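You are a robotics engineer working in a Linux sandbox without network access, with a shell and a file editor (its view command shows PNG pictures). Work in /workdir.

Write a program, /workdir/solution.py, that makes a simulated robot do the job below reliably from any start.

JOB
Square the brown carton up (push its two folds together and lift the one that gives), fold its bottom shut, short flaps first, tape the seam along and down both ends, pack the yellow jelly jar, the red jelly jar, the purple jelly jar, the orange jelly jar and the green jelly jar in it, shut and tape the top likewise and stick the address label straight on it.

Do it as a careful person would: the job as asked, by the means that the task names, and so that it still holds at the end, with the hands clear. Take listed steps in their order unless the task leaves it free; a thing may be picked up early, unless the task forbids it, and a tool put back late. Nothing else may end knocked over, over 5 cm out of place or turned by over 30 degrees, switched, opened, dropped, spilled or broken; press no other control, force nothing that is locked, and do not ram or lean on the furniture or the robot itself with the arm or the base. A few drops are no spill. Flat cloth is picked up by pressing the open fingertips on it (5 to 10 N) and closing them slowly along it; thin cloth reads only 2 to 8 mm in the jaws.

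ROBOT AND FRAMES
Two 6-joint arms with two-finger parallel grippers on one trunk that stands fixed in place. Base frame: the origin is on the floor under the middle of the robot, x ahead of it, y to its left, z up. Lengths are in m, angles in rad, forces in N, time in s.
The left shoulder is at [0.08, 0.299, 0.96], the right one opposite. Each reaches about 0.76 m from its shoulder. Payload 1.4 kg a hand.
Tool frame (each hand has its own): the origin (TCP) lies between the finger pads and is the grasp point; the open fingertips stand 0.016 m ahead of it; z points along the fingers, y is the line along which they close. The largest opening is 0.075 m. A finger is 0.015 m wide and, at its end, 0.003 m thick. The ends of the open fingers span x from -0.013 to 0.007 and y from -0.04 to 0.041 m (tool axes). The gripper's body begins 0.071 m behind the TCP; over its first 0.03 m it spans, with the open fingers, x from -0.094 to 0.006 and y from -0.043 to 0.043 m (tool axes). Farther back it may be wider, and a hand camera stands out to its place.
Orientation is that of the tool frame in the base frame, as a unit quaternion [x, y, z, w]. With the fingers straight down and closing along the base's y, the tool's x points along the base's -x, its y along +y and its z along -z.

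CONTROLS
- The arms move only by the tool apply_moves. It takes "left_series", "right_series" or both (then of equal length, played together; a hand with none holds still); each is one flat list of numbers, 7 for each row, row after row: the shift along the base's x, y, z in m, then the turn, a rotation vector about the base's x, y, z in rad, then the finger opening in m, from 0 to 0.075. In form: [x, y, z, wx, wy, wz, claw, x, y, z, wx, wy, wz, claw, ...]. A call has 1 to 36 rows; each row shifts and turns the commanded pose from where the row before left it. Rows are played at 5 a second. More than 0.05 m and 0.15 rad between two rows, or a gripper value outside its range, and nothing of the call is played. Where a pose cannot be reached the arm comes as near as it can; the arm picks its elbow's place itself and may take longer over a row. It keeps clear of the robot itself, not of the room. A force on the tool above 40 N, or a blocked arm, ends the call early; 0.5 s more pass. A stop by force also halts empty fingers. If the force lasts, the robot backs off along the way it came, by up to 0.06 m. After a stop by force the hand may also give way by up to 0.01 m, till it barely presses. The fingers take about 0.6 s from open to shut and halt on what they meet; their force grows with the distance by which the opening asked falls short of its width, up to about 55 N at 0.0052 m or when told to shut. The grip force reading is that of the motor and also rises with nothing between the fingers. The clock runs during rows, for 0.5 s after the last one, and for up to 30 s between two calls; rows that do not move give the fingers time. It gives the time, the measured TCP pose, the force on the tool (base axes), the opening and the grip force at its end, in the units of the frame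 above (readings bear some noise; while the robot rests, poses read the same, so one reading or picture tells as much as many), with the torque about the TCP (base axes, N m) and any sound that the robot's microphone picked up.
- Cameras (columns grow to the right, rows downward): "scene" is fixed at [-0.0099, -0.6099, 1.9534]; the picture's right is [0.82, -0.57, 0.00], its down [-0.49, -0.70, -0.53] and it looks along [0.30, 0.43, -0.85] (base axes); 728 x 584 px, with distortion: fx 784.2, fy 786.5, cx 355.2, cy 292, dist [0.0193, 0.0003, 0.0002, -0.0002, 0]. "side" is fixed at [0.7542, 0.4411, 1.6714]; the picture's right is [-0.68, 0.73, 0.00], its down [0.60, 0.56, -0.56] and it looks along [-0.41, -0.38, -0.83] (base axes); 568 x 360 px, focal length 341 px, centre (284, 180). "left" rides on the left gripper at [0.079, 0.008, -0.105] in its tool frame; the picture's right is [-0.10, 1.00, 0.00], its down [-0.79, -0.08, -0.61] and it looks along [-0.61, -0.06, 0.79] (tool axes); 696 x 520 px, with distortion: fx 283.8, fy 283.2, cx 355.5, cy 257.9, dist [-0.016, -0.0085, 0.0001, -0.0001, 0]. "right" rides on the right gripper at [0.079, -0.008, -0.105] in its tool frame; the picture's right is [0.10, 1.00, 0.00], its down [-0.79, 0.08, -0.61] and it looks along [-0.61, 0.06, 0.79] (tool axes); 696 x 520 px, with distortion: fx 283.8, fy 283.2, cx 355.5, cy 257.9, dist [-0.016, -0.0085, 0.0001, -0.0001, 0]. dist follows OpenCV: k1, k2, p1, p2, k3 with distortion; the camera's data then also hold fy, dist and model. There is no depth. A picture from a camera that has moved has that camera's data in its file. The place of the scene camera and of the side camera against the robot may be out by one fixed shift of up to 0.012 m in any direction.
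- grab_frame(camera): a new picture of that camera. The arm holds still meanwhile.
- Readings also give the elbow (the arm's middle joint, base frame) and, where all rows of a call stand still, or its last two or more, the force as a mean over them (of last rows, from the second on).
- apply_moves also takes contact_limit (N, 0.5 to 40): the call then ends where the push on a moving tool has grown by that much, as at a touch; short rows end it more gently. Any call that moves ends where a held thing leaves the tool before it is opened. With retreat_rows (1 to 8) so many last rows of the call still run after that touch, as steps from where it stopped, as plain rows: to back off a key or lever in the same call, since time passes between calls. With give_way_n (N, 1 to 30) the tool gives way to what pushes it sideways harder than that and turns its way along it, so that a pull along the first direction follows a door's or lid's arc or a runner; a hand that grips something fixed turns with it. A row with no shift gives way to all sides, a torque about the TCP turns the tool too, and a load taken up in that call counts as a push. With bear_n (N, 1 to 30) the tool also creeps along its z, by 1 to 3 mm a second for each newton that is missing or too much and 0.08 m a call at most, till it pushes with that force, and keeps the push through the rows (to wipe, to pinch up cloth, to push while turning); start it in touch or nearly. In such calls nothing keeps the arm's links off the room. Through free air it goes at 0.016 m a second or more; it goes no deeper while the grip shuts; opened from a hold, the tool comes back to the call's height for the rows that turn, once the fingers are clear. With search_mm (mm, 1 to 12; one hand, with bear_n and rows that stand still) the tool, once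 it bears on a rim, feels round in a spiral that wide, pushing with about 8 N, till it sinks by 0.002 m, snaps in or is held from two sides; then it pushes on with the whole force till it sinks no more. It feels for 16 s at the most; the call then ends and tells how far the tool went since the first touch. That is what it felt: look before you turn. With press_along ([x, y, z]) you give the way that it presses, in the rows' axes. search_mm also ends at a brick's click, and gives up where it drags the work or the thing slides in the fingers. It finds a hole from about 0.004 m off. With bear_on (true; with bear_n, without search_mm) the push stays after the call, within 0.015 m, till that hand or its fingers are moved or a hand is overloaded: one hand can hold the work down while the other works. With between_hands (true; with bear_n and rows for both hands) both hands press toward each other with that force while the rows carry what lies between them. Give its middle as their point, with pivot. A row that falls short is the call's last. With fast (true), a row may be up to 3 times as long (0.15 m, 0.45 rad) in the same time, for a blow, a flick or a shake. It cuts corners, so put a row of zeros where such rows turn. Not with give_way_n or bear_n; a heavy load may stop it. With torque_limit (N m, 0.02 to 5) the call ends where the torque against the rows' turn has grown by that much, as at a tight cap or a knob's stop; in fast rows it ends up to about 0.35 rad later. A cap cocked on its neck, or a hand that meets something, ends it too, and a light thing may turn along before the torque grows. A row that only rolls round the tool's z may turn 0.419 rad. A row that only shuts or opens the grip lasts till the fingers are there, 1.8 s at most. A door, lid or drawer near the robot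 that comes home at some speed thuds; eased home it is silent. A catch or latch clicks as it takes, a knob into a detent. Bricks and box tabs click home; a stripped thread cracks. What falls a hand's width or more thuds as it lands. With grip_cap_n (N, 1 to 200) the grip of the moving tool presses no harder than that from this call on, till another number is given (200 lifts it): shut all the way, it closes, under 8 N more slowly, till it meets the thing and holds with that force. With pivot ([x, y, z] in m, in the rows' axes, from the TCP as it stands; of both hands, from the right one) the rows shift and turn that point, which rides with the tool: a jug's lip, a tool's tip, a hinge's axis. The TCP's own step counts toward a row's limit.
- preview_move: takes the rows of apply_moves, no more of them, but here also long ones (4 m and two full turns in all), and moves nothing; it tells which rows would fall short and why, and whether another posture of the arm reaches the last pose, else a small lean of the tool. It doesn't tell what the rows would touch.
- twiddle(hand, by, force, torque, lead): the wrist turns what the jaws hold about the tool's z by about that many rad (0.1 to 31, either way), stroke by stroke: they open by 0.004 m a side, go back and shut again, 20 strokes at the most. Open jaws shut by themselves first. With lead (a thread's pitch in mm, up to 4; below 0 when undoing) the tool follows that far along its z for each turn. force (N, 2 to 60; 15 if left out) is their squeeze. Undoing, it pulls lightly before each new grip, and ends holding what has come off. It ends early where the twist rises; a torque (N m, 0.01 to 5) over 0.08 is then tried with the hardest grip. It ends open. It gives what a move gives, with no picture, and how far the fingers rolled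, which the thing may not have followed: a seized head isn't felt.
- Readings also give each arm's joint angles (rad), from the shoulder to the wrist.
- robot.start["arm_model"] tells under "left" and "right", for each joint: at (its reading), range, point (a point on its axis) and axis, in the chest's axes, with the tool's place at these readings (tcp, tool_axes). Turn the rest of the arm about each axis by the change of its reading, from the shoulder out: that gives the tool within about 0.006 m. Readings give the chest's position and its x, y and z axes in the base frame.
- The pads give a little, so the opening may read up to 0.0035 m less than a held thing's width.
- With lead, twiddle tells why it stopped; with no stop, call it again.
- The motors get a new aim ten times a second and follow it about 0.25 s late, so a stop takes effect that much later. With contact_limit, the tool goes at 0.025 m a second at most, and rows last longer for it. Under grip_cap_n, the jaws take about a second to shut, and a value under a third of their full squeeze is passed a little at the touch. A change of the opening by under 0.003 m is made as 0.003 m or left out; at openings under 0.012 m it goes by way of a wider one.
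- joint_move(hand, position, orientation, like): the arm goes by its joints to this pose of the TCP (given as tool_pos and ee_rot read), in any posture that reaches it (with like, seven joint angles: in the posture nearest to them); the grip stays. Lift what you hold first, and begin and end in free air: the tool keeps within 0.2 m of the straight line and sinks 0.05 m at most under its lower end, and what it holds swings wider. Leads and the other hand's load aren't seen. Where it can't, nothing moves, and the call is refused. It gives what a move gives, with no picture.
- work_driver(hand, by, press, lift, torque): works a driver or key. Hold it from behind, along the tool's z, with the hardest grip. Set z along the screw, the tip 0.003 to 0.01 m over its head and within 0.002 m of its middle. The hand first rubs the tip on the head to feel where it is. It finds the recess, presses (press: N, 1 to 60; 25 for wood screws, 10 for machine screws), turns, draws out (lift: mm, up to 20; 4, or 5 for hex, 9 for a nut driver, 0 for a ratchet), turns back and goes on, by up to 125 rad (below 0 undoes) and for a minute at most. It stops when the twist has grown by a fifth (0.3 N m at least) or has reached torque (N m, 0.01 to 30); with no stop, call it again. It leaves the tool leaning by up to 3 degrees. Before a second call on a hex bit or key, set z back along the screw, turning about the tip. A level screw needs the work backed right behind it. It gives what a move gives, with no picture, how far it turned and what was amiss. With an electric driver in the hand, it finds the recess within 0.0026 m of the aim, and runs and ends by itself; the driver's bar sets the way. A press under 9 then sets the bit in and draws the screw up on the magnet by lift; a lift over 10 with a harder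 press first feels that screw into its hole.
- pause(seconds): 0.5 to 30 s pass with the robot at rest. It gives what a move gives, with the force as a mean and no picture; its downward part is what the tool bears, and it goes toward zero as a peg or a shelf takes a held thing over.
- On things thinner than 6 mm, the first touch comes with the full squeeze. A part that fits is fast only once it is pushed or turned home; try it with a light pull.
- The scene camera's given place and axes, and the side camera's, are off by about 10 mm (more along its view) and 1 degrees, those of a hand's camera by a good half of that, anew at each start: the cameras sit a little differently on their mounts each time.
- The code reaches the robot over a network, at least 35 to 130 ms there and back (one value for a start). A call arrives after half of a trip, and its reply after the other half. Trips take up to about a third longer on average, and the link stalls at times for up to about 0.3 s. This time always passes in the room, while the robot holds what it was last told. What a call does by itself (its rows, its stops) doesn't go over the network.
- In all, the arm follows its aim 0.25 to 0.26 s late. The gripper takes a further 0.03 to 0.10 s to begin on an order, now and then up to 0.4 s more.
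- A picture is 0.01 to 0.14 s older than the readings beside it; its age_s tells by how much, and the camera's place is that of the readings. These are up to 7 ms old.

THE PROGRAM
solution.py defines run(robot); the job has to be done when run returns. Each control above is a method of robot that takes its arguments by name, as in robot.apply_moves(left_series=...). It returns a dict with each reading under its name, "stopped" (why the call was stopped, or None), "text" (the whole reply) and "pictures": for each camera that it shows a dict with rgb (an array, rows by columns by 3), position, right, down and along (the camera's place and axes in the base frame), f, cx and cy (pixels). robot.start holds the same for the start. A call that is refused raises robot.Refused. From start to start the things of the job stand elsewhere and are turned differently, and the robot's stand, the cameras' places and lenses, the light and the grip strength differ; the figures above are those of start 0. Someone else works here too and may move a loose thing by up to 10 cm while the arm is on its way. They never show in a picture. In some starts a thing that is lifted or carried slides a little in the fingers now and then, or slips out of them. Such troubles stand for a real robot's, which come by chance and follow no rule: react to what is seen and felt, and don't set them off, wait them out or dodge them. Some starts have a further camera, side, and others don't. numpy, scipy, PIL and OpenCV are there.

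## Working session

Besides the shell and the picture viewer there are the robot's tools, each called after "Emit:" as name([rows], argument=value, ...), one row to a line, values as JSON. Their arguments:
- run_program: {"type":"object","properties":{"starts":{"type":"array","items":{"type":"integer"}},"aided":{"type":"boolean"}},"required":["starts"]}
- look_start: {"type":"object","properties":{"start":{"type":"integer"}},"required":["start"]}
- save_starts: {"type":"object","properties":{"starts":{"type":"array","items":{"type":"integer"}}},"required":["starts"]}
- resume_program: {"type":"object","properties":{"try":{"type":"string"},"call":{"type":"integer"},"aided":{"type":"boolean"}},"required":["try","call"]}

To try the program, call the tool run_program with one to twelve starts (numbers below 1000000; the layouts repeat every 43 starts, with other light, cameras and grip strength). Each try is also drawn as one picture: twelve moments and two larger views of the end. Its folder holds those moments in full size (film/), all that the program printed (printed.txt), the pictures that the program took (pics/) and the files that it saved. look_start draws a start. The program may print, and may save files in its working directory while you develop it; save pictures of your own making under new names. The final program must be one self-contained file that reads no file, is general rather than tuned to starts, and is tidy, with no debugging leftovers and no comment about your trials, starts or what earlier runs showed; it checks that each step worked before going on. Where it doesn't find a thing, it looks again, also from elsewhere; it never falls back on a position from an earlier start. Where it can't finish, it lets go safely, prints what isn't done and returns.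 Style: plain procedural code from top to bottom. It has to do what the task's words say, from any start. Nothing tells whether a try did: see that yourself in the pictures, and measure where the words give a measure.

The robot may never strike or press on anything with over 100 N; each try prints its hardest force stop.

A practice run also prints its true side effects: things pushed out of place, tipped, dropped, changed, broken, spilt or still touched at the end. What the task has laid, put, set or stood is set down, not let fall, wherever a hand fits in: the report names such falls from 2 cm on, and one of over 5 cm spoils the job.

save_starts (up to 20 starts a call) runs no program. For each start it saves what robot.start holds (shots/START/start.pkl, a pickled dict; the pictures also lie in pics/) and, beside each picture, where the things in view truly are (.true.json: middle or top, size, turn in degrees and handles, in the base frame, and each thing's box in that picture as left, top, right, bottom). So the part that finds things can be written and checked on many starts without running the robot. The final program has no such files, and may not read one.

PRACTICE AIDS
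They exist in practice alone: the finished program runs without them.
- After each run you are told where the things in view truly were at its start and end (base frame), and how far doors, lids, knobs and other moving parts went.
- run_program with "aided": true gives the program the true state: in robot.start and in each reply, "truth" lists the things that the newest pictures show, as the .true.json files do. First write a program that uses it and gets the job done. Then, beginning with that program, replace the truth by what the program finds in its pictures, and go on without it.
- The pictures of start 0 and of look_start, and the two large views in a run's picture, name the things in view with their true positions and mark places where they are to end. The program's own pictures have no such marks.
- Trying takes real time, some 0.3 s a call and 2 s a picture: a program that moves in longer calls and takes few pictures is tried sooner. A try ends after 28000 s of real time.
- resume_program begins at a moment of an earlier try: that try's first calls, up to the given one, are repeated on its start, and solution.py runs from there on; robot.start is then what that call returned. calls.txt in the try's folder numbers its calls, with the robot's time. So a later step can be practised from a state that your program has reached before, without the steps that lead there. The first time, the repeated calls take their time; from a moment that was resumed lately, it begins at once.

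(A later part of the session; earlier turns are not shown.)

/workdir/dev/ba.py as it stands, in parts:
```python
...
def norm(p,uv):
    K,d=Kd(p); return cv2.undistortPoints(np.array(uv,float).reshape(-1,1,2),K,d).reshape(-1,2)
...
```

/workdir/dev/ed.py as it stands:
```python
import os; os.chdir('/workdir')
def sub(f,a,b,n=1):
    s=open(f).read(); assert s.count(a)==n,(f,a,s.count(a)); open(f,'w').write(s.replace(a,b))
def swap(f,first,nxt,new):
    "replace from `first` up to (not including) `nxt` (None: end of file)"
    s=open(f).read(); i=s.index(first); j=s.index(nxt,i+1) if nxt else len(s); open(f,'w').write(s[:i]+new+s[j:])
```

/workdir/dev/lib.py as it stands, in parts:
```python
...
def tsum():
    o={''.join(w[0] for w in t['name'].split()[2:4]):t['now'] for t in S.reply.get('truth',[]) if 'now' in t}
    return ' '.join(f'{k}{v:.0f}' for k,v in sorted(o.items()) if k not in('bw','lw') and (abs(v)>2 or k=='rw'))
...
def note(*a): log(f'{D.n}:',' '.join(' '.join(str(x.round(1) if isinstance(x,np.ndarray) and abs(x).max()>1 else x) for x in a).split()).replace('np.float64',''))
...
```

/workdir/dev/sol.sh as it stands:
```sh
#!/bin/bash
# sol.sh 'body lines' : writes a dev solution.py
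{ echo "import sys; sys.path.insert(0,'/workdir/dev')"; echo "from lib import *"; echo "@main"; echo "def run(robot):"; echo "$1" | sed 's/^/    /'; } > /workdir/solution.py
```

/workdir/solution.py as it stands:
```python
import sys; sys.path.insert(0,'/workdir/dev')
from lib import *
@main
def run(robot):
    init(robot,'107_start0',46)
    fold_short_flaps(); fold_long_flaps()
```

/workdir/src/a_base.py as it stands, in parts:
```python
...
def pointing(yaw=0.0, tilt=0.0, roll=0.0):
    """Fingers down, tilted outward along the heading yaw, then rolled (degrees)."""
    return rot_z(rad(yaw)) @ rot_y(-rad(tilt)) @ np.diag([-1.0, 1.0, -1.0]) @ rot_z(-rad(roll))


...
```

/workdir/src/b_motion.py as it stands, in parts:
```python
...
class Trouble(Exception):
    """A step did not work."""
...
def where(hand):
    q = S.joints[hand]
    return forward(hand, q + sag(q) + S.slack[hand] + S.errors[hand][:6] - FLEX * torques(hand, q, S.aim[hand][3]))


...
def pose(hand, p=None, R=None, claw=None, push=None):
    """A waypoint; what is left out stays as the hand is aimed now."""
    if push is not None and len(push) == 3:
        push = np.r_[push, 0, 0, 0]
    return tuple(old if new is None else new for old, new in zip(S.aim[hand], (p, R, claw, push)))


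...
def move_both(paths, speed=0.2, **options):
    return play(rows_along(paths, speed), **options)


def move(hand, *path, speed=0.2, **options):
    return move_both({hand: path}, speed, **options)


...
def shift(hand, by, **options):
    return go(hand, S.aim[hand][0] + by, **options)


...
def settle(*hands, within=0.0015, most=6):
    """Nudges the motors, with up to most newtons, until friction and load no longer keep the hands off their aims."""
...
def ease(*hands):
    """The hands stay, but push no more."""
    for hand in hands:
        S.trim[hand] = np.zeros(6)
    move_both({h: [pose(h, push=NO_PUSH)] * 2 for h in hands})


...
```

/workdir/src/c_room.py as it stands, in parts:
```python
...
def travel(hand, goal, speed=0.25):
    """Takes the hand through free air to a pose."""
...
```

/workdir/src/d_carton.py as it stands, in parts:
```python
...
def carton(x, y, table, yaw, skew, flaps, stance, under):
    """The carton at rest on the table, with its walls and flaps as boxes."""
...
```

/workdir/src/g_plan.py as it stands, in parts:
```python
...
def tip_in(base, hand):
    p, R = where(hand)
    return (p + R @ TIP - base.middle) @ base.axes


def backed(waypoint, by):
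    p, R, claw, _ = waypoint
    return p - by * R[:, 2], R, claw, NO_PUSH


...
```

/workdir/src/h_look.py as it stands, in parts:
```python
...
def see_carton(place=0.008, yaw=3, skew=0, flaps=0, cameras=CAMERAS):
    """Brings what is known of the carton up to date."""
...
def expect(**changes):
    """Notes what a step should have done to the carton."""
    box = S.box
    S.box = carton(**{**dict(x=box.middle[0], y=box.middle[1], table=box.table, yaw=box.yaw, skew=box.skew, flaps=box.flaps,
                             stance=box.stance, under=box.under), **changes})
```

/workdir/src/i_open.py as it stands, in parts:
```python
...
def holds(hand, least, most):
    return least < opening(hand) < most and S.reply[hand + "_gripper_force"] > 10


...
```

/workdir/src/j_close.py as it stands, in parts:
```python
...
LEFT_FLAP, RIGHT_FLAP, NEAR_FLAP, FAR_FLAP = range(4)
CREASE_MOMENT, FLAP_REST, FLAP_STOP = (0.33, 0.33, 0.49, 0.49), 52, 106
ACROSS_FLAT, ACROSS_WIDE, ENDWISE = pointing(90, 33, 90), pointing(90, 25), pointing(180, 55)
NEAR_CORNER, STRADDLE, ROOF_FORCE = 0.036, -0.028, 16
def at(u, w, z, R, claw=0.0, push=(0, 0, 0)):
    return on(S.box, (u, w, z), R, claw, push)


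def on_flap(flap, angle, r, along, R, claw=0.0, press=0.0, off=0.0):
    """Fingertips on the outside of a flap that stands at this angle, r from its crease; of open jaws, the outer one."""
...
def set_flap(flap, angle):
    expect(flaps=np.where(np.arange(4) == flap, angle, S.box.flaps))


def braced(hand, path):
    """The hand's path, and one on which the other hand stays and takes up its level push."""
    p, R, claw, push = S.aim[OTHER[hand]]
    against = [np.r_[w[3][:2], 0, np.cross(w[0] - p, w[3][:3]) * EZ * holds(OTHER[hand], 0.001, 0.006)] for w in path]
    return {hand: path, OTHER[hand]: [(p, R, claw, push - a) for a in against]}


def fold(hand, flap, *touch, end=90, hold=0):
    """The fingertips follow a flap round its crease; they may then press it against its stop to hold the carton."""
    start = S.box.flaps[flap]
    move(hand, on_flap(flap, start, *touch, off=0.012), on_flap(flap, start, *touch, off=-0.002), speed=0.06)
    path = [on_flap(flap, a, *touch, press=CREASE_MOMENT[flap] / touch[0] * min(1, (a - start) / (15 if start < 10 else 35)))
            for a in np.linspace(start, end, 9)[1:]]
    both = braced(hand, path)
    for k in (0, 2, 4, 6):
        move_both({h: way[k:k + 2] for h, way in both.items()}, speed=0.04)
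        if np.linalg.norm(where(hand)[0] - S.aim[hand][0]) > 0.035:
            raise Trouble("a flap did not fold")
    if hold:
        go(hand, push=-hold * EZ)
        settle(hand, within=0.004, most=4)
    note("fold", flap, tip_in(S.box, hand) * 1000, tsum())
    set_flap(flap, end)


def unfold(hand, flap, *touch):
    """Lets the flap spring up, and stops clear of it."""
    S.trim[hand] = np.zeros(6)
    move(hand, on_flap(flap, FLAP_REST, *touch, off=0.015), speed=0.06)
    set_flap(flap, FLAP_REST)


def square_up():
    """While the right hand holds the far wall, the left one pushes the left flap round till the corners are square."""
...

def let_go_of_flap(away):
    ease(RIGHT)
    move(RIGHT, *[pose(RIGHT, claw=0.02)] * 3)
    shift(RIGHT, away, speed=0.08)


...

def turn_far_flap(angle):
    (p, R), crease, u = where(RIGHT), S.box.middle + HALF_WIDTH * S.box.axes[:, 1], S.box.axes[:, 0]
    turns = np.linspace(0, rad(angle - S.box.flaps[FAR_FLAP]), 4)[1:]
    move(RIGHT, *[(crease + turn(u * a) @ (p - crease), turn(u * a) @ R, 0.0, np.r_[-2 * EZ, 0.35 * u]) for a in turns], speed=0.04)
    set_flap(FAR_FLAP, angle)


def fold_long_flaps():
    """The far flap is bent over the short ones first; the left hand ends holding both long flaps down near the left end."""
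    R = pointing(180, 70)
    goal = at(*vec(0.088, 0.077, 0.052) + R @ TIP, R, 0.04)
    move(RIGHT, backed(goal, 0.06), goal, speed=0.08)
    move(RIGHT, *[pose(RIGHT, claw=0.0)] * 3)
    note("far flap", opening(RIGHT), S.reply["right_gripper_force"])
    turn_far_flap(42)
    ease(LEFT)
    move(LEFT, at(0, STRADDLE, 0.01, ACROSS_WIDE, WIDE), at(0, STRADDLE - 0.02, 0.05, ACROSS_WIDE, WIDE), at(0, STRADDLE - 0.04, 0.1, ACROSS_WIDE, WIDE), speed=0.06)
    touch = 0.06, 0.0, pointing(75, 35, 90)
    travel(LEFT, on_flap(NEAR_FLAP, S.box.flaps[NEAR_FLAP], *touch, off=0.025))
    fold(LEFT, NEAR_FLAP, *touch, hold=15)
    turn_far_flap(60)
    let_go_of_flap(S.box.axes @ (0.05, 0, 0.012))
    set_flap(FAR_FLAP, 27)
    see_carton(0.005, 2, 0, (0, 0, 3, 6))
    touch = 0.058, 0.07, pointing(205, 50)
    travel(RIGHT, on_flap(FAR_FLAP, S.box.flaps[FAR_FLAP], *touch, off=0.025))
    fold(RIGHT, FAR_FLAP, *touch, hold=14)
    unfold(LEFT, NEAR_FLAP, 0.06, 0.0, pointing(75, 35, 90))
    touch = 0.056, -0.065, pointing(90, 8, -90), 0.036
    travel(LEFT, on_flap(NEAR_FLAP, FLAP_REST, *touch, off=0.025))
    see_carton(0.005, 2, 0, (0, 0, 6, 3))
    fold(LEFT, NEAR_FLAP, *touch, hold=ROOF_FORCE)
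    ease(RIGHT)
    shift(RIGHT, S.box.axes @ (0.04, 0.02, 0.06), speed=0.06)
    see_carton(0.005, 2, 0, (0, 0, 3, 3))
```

```bash
cd /workdir && python3 dev/post.py 108_start0 110 155 | cut -c1-160 | grep -v settle | awk 'NR%2==0 || !/ fold /'
```

```text
111 travel L[-2 -106 61] e[-2 0 1] r1 F[-2 3 0] o0 R[89 49 24] e[5 -1 0] r2 F[1 1 5] o3 | err[1 -1 4] y1.0 t90 bb44 lb84 rb89 rw87
112 fold L[0 -82 59] e[0 -3 0] r0 F[0 -4 -2] o0 | err[1 -1 4] y1.0 t90 bb44 lb84 rb89 rw87
114 fold L[0 -42 41] e[0 -5 -5] r1 F[0 -6 5] o0 | err[-1 -3 4] y3.0 t90 bb45 fb38 lb87 rb87 rw89
116 fold L[2 -21 2] e[2 -6 -3] r2 F[-1 -1 8] o0 | err[0 -3 4] y3.0 t90 bb45 fb90 lb90 rb90 rw89
123 turn_far_fla L[3 -17 1] e[3 -2 -4] r1 F[2 -3 17] o0 R[92 42 14] e[3 0 0] r2 F[-5 3 6] o3 | err[0 -6 4] y4.0 t90 bb63 fb90 lb90 rb90 rw89
124 ease L[3 -17 0] e[3 -2 -5] r1 F[1 -5 18] o0 | err[0 -6 4] y4.0 t90 bb63 fb90 lb90 rb90 rw89
125 let_go_of_fl R[91 44 20] e[2 2 6] r3 F[-1 2 1] o20 | err[0 -6 4] y4.0 t90 bb52 fb90 lb90 rb90 rw89
126 let_go_of_fl L[3 -15 3] e[3 0 -5] r1 F[1 -3 16] o0 R[147 40 19] e[8 -2 -10] r3 F[-2 -1 -2] o20 | err[-1 -8 1] y4.0 t90 bb31 fb90 ft-3 lb90 rb90 rw88
131 travel L[0 -22 2] e[2 1 -5] r1 F[2 -4 16] o0 R[71 75 66] e[1 2 0] r1 F[4 -2 -2] o0 | err[-2 -1 2] y-0.3 t90 bb31 fb90 ft-3 lb90 rb90 rw88
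133 fold L[0 -19 1] e[2 4 -5] r1 F[3 -6 17] o0 R[73 38 40] e[3 0 -5] r1 F[-2 4 3] o0 | err[-2 -4 2] y-0.3 t90 bb51 fb90 ft-5 lb90 rb90 rw88
135 fold L[0 -18 2] e[2 5 -5] r1 F[2 -3 15] o0 R[81 18 7] e[11 -2 -13] r4 F[-1 0 6] o0 | err[-2 -5 2] y-0.3 t90 bb89 fb90 lb90 rb90 rw88
137 fold R[74 17 4] e[4 0 -1] r1 F[0 -1 14] o0 | err[-2 -5 2] y-0.3 t90 bb90 fb90 lb90 rb90 rw88
138 unfold L[1 -40 48] e[1 0 -5] r1 F[2 -3 -3] o0 R[71 17 5] e[1 0 0] r0 F[0 1 14] o0 | err[-3 4 2] y-0.3 t90 bb90 fb53 lb90 rb90 rw88
140 travel L[-65 -34 63] e[0 -3 1] r1 F[-1 3 2] o36 | err[-3 4 1] y-0.3 t90 bb90 fb53 lb90 rb90 rw88
145 fold L[-65 -11 33] e[0 -1 0] r0 F[0 -3 0] o36 R[72 16 4] e[2 -4 -1] r1 F[0 0 14] o0 | err[-2 0 2] y-0.2 t90 bb90 fb58 lb90 rb90 rw88
147 fold L[-63 -3 7] e[2 0 -10] r1 F[0 -5 2] o36 | err[-2 0 2] y-0.2 t90 bb90 fb87 lb90 rb90 rw88
149 fold L[-63 -4 3] e[2 -3 -4] r1 F[0 1 14] o36 | err[-2 2 2] y-0.2 t90 bb90 fb90 lb90 rb90 rw88
151 ease R[66 20 10] e[-4 -1 5] r1 F[1 0 0] o0 | err[-2 2 2] y-0.2 t90 bb86 fb90 lb90 rb90 rw88
152 fold_long_fl R[110 38 62] e[0 -2 -5] r1 F[-1 -1 0] o0 | err[-2 2 1] y-0.2 t90 bb86 fb90 lb90 rb90 rw88
```

```bash
cd /workdir && python3 - <<'E'
import sys; sys.path.insert(0,'/workdir/dev')
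from ed import *
f='src/j_close.py'
swap(f,'def fold(','def unfold(','''def fold(hand, flap, *touch, end=90, hold=0):
    """The fingertips follow a flap round its crease; they may then press it down to hold the carton."""
    start = S.box.flaps[flap]
    moment, ramp = (CREASE_MOMENT[flap], 15) if start < 10 else (0.85 * CREASE_MOMENT[flap], 35)
    move(hand, on_flap(flap, start, *touch, off=0.012), on_flap(flap, start, *touch, off=-0.002), speed=0.06)
    both = braced(hand, [on_flap(flap, a, *touch, press=moment / touch[0] * min(1, (a - start) / ramp)) for a in np.linspace(start, end, 9)[1:]])
    for k in (0, 2, 4, 6):
        if move_both({h: way[k:k + 2] for h, way in both.items()}, speed=0.04) or np.linalg.norm(where(hand)[0] - S.aim[hand][0]) > 0.035:
            raise Trouble("a flap did not fold")
    if hold:
        go(hand, push=-hold * EZ)
        settle(hand, within=0.004, most=4)
    note("fold", flap, tip_in(S.box, hand) * 1000, tsum())
    set_flap(flap, end)


''')
sub(f,"CREASE_MOMENT, FLAP_REST, FLAP_STOP = (0.33, 0.33, 0.49, 0.49), 52, 106","CREASE_MOMENT, FLAP_REST = (0.31, 0.31, 0.46, 0.46), 50")
swap(f,'def let_go_of_flap(','def turn_far_flap(','''def pinch_flap(hand, u, w, z, R):
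    """Takes an upright flap between the jaws."""
    goal = at(*vec(u, w, z) + R @ TIP, R, 0.04)
    travel(hand, backed(goal, 0.055))
    move(hand, goal, speed=0.08)
    settle(hand, within=0.003)
    move(hand, *[pose(hand, claw=0.0)] * 3)
    if not holds(hand, 0.001, 0.006):
        raise Trouble("a flap was missed")


def let_go_of_flap(hand):
    ease(hand)
    move(hand, *[pose(hand, claw=0.02)] * 3)
    shift(hand, 0.012 * EZ - 0.05 * S.aim[hand][1][:, 2], speed=0.08)


def fold_short_flaps():
    """Each hand folds one while the other holds a long flap; the left hand ends with one under each finger."""
    square_up()
    fold(LEFT, LEFT_FLAP, 0.06, HALF_WIDTH - NEAR_CORNER, ACROSS_FLAT, end=100)
    unfold(LEFT, LEFT_FLAP, 0.055, 0.02, ACROSS_FLAT)
    shift(LEFT, 0.05 * EZ)
    see_carton(0.008, 3, 2, (8, 3, 3, 3))
    pinch_flap(LEFT, -0.06, -HALF_WIDTH - CARD / 2, 0.06, pointing(90, 5, -90))
    let_go_of_flap(RIGHT)
    see_carton(0.005, 2, 2, (5, 3, 3, 3))
    travel(RIGHT, on_flap(RIGHT_FLAP, S.box.flaps[RIGHT_FLAP], 0.062, -0.01, ENDWISE, off=0.025))
    fold(RIGHT, RIGHT_FLAP, 0.062, -0.01, ENDWISE, end=100)
    unfold(RIGHT, RIGHT_FLAP, 0.04, 0, ENDWISE)
    fold(RIGHT, RIGHT_FLAP, 0.028, 0, ENDWISE, end=92)
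    let_go_of_flap(LEFT)
    travel(LEFT, on_flap(LEFT_FLAP, FLAP_REST, 0.072, STRADDLE, ACROSS_WIDE, WIDE, off=0.025))
    see_carton(0.005, 2, 1, (6, 8, 2, 2))
    fold(LEFT, LEFT_FLAP, 0.071, STRADDLE, ACROSS_WIDE, WIDE)
    move(LEFT, at(0, STRADDLE, -0.005, ACROSS_WIDE, WIDE, (0, 0, -4)), speed=0.03)
    settle(LEFT, within=0.003, most=3)
    ease(RIGHT)
    move(RIGHT, at(0.1, 0, 0.02, ENDWISE), at(0.15, 0.02, 0.06, ENDWISE, 0.04), speed=0.07)
    expect(flaps=[95, 95, *S.box.flaps[2:]])
    see_carton(0.005, 2, 0, (5, 5, 2, 2))


''')
swap(f,"    R = pointing(180, 70)\n","    turn_far_flap(42)","    pinch_flap(RIGHT, 0.088, HALF_WIDTH + CARD / 2, 0.052, pointing(180, 70))\n")
sub(f,"let_go_of_flap(S.box.axes @ (0.05, 0, 0.012))\n    set_flap(FAR_FLAP, 27)","let_go_of_flap(RIGHT)\n    expect(flaps=[90, 90, 90, 28])")
E
dev/sol.sh "init(robot)
for _ in range(3):
    slide_carton()
    open_carton()
    if S.box.skew>25: break
stand_up((0.425,0.02),-128)
fold_short_flaps(); fold_long_flaps()"; python3 dev/dry.py; for r in 092 095; do echo "--- $r"; tail -n +4 runs/${r}*/solution.py | head -0; done; tail -n +4 runs/095*/solution.py; tail -n +4 runs/096*/solution.py; git log --oneline 2>/dev/null | head -3; ls dev/__pycache__; grep -rl "def getgun2" /workdir --include=* 2>/dev/null | head
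```

```text
end 0 192
travel.l[r0.05 ] pinch_flap.l[r0.12 ] let_go_of_flap.l[r0.03 ]
--- 092
--- 095
def run(robot):
    init(robot,'092',106); D.quiet=True; u=S.A[:,0]; droop(R_,3.3)
    strip(R_,1,0.02)
    move(L,pose(L,push=NO_PUSH),tp(L,-0.065,0,0.06,S.aim[L][1]),speed=0.05)
    move(L,*swing(L,pose(L,vec(0.33,0.3,1.05),pointing(-40,45,0),0.06)))
    grab('scene'); log(tsum())
    handover(R_,L); grab('scene'); retruth(); u=S.A[:,0]
    G=gun_axes(u,EZ,115)
    move(L,*swing(L,hpose(L,cf(-0.16,0,0.06),G)),hpose(L,cf(-0.15,0,-0.04),G)); hst(L,'hover')
    Q=cR(90,35,0)
    move(R_,*swing(R_,tp(R_,0.075,0,0.06,Q,0.04))); grab(R_); move(R_,tp(R_,0.075,0,0.008,Q),tp(R_,0.075,0,0.004,Q,0.04,cv(0,0,-16)),speed=0.05)
    strip(L,-1,-0.04,115)
    move(R_,pose(R_,push=NO_PUSH),tp(R_,0.085,0,0.06,Q),tp(R_,0.16,0,0.16,Q),speed=0.08); grab(R_); grab('scene'); grab('side')
def run(robot):
    init(robot,'095',166); D.quiet=True
    move(R_,*swing(R_,pose(R_,vec(0.33,-0.3,1.05),pointing(40,45,0),0.06)))
    handover(L,R_); move(L,*swing(L,pose(L,vec(0.36,0.3,1.0),pointing(-40,45,0),0.0))); putgun(); grab('scene'); log(tgun()); retruth(); D.quiet=False
    g={L:sqgrip(L,80,40,90),R_:sqgrip(R_,76,40,270)}; c=cf(0,0,-0.05); A=S.A
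    pre=squeeze(c+EZ*0.06,A,g,gap=0.04); move_both({h:swing(h,pre[h]) for h in HANDS})
    move_both(paths(squeeze(c,A,g,gap=0.02)),speed=0.1); settle(L,R_)
    move_both(paths(squeeze(c,A,g),squeeze(c,A,g,7),squeeze(c,A,g,7)),speed=0.04); grab('scene')
    st=lambda a,x,y,z,az,f=7,gap=0: squeeze(vec(x,y,T+z),rot_z(rad(az))@rot_x(-rad(a)),g,f,gap)
    az=np.degrees(np.arctan2(A[1,0],A[0,0]))
    move_both(paths(st(0,c[0],c[1],0.18,az)),speed=0.06)
    move_both(paths(st(22,0.44,0.02,0.2,(az-100)/2),st(45,0.44,0,0.2,-100)),speed=0.06); grab('scene')
    move_both(paths(st(68,0.43,0,0.19,-92),st(90,0.435,0,0.15,-90)),speed=0.06); grab('scene')
    move_both(paths(st(90,0.435,0,0.078,-90)),speed=0.05)
    move_both(paths(st(90,0.435,0,0.078,-90,0),st(90,0.435,0,0.078,-90,0,0.02),st(90,0.435,0,0.16,-90,0,0.04)),speed=0.05); grab('scene'); grab('side')
kin.cpython-313.pyc
lib.cpython-313.pyc
lib0.cpython-313.pyc
```

```bash
cd /workdir && python3 - <<'E'
import sys; sys.path.insert(0,'/workdir/dev')
from ed import *
f='src/j_close.py'
sub(f,"pinch_flap(LEFT, -0.06, -HALF_WIDTH - CARD / 2, 0.06, pointing(90, 5, -90))","pinch_flap(LEFT, -0.05, -HALF_WIDTH - 0.008, 0.066, pointing(90, 9, -90))")
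sub(f,"travel(hand, backed(goal, 0.055))","travel(hand, backed(goal, 0.05))")
sub(f,"shift(hand, 0.012 * EZ - 0.05 * S.aim[hand][1][:, 2], speed=0.08)","shift(hand, -0.055 * S.aim[hand][1][:, 2], speed=0.08)")
E
python3 dev/dry.py; cut -c1-170 runs/095*/log.txt | head -50
```

```text
end 0 194
let_go_of_flap.r[r0.12 ]
107 off [134   5 -39] phi 62 gz [-0.01 -0.01] F [-2 -1 -4] ([0.005, 0.004], -129.0, 49.0, 90) 
108 press [126  -5 -44] phi 62 gz [-0.    0.02] F [ 9  2 -6] ([0.003, 0.002], -129.0, 50.0, 90) rip
109 up [126  -5 -21] phi 63 gz [-0.    0.02] F [ 6  0 -7] ([0.003, 0.001], -129.0, 50.0, 90) rip
110 up [120  -4  -6] phi 61 gz [-0.    0.02] F [ 1  0 -3] ([0.002, 0.002], -129.0, 50.0, 90) rip
111 over [119   0  24] phi 58 gz [-0.01  0.01] F [-1  1 -4] ([-0.0, 0.001], -129.0, 51.0, 89) 
113 top [136 -12 -19] phi 66 gz [0.01 0.05] F [-1  0 -2] ([-0.006, -0.0], -129.0, 60.0, 86) 
114 top [125 -11 -31] phi 69 gz [0.02 0.04] F [ 4  1 -6] ([-0.004, 0.0], -129.0, 60.0, 87) snap
115 top [124 -10 -46] phi 75 gz [0.04 0.04] F [ 6  0 -5] ([-0.002, 0.004], -129.0, 63.0, 87) rip
116 top [118  -9 -56] phi 80 gz [0.05 0.03] F [11  2 -6] ([-0.012, -0.008], -126.0, 67.0, 88) 
117 tilt [115  -7 -70] phi 74 gz [0.05 0.04] F [ 4 -1 -3] ([-0.011, -0.007], -126.0, 62.0, 88) 
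118 tilt [113  -4 -80] phi 69 gz [0.07 0.02] F [ 4  0 -2] ([-0.013, -0.01], -125.0, 58.0, 89) 
119 tilt [107  -1 -88] phi 63 gz [0.07 0.  ] F [ 3 -3 -3] ([-0.015, -0.016], -124.0, 55.0, 90) 
120 lift [ 96   5 -22] phi 67 gz [ 0.05 -0.02] F [10  2 -6] ([-0.043, -0.049], -118.0, 48.0, 92) 
121 back [53  1 83] phi 46 gz [-0. -0.] F [-1  0 -6] ([-0.057, -0.068], -117.0, 51.0, 89) snap
122 back [ 57  -2 148] phi 30 gz [0. 0.] F [-3 -2 -3] ([-0.063, -0.078], -117.0, 52.0, 89) 
C[0.39 0.076 0.866] y-117 t90 bb:87 fb:89 ft:-0 lb:90 lw:89 rb:90 rw:89
grip [-0.24   0.028  0.005] [-0.424 -0.038  0.78 ] 0.0218
  frame [-0.031  0.022 -0.   ] -117.0
139 hover [-151   -4  -41] phi 115 gz [ 0.   -0.01] F [-1  1 -1] ([-0.009, -0.015], -117.0, -110.0, 87) 
143 off [-137   -4  -45] phi 116 gz [ 0.   -0.02] F [-3  5 -3] ([-0.008, -0.013], -117.0, -111.0, 87) 
146 press [-134    4  -39] phi 114 gz [-0.02  0.01] F [-7  0 -4] ([-0.006, -0.013], -117.0, -106.0, 86) rip
147 up [-133    2  -18] phi 114 gz [-0.02  0.  ] F [-7  0 -6] ([-0.007, -0.014], -117.0, -106.0, 86) rip
148 up [-132    2   -8] phi 114 gz [-0.02  0.  ] F [-9  4 -3] ([-0.007, -0.014], -117.0, -106.0, 86) 
149 over [-119    1   28] phi 119 gz [0.   0.01] F [ 3 -4 -7] ([-0.006, -0.013], -117.0, -108.0, 86) 
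151 top [-112   -2    7] phi 119 gz [-0.01 -0.02] F [ 0 -2 -2] ([-0.008, -0.013], -117.0, -110.0, 87) rip
152 top [-90   0   8] phi 118 gz [-0.02 -0.01] F [-1  1  2] ([-0.007, -0.012], -117.0, -110.0, 87) rip
153 top [-59   0   8] phi 119 gz [-0.02 -0.02] F [-2  2  1] ([-0.007, -0.012], -117.0, -110.0, 87) rip
154 top [-29   0   8] phi 118 gz [-0.02 -0.01] F [-2  2  2] ([-0.007, -0.013], -117.0, -109.0, 87) rip
155 top [ 1 -1  8] phi 118 gz [-0.02 -0.01] F [-2  1  1] ([-0.006, -0.012], -117.0, -110.0, 87) rip
156 top [31  0  9] phi 119 gz [-0.01 -0.01] F [-1  2  2] ([-0.007, -0.012], -117.0, -110.0, 87) rip
157 tilt [37 -3  6] phi 129 gz [-0.01 -0.02] F [1 1 1] ([-0.007, -0.012], -117.0, -112.0, 88) 
158 tilt [36 -2 14] phi 134 gz [0.01 0.01] F [-1 -1  3] ([-0.007, -0.013], -117.0, -112.0, 86) 
159 tilt [34  5 24] phi 139 gz [0.02 0.05] F [-2  1  4] ([-0.007, -0.012], -117.0, -113.0, 85) 
160 lift [39 -1 38] phi 133 gz [-0.   -0.01] F [ 0 -1 -8] ([-0.01, -0.013], -117.0, -115.0, 89) 
161 back [ 9  0 89] phi 135 gz [0. 0.] F [ 1 -2 -5] ([-0.01, -0.013], -117.0, -114.0, 88) snap
162 back [  1   0 149] phi 150 gz [-0.   -0.01] F [ 2 -1 -5] ([-0.012, -0.014], -117.0, -115.0, 89) 
```

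```bash
cd /workdir && wc -l src/* dev/*.py && cat dev/sol.sh && tail -n 20 solution.py
```

```text
   241 src/a_base.py
   246 src/b_motion.py
   102 src/c_room.py
    33 src/d_carton.py
   174 src/e_see.py
   183 src/f_find.py
    48 src/g_plan.py
    65 src/h_look.py
   169 src/i_open.py
   148 src/j_close.py
    65 dev/ba.py
    69 dev/ba3.py
    22 dev/cam.py
    21 dev/chk1.py
    30 dev/data.py
    40 dev/dry.py
     6 dev/ed.py
    33 dev/fit.py
    48 dev/gauge.py
    62 dev/geo.py
    22 dev/gunk.py
    44 dev/kin.py
    15 dev/kp.py
    29 dev/layouts.py
   117 dev/lib.py
    93 dev/lib0.py
    15 dev/mont.py
    27 dev/ortho.py
    23 dev/post.py
    13 dev/resid.py
    33 dev/search1.py
    27 dev/search2.py
    20 dev/search3.py
    33 dev/search4.py
    19 dev/search5.py
    27 dev/search6.py
    26 dev/search7.py
     8 dev/t.py
    16 dev/t1.py
    19 dev/t2.py
    11 dev/t3.py
    14 dev/t4.py
    28 dev/t5.py
    14 dev/t6.py
  2498 total
#!/bin/bash
# sol.sh 'body lines' : writes a dev solution.py
{ echo "import sys; sys.path.insert(0,'/workdir/dev')"; echo "from lib import *"; echo "@main"; echo "def run(robot):"; echo "$1" | sed 's/^/    /'; } > /workdir/solution.py
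import sys; sys.path.insert(0,'/workdir/dev')
from lib import *
@main
def run(robot):
    init(robot)
    for _ in range(3):
        slide_carton()
        open_carton()
        if S.box.skew>25: break
    stand_up((0.425,0.02),-128)
    fold_short_flaps(); fold_long_flaps()
```

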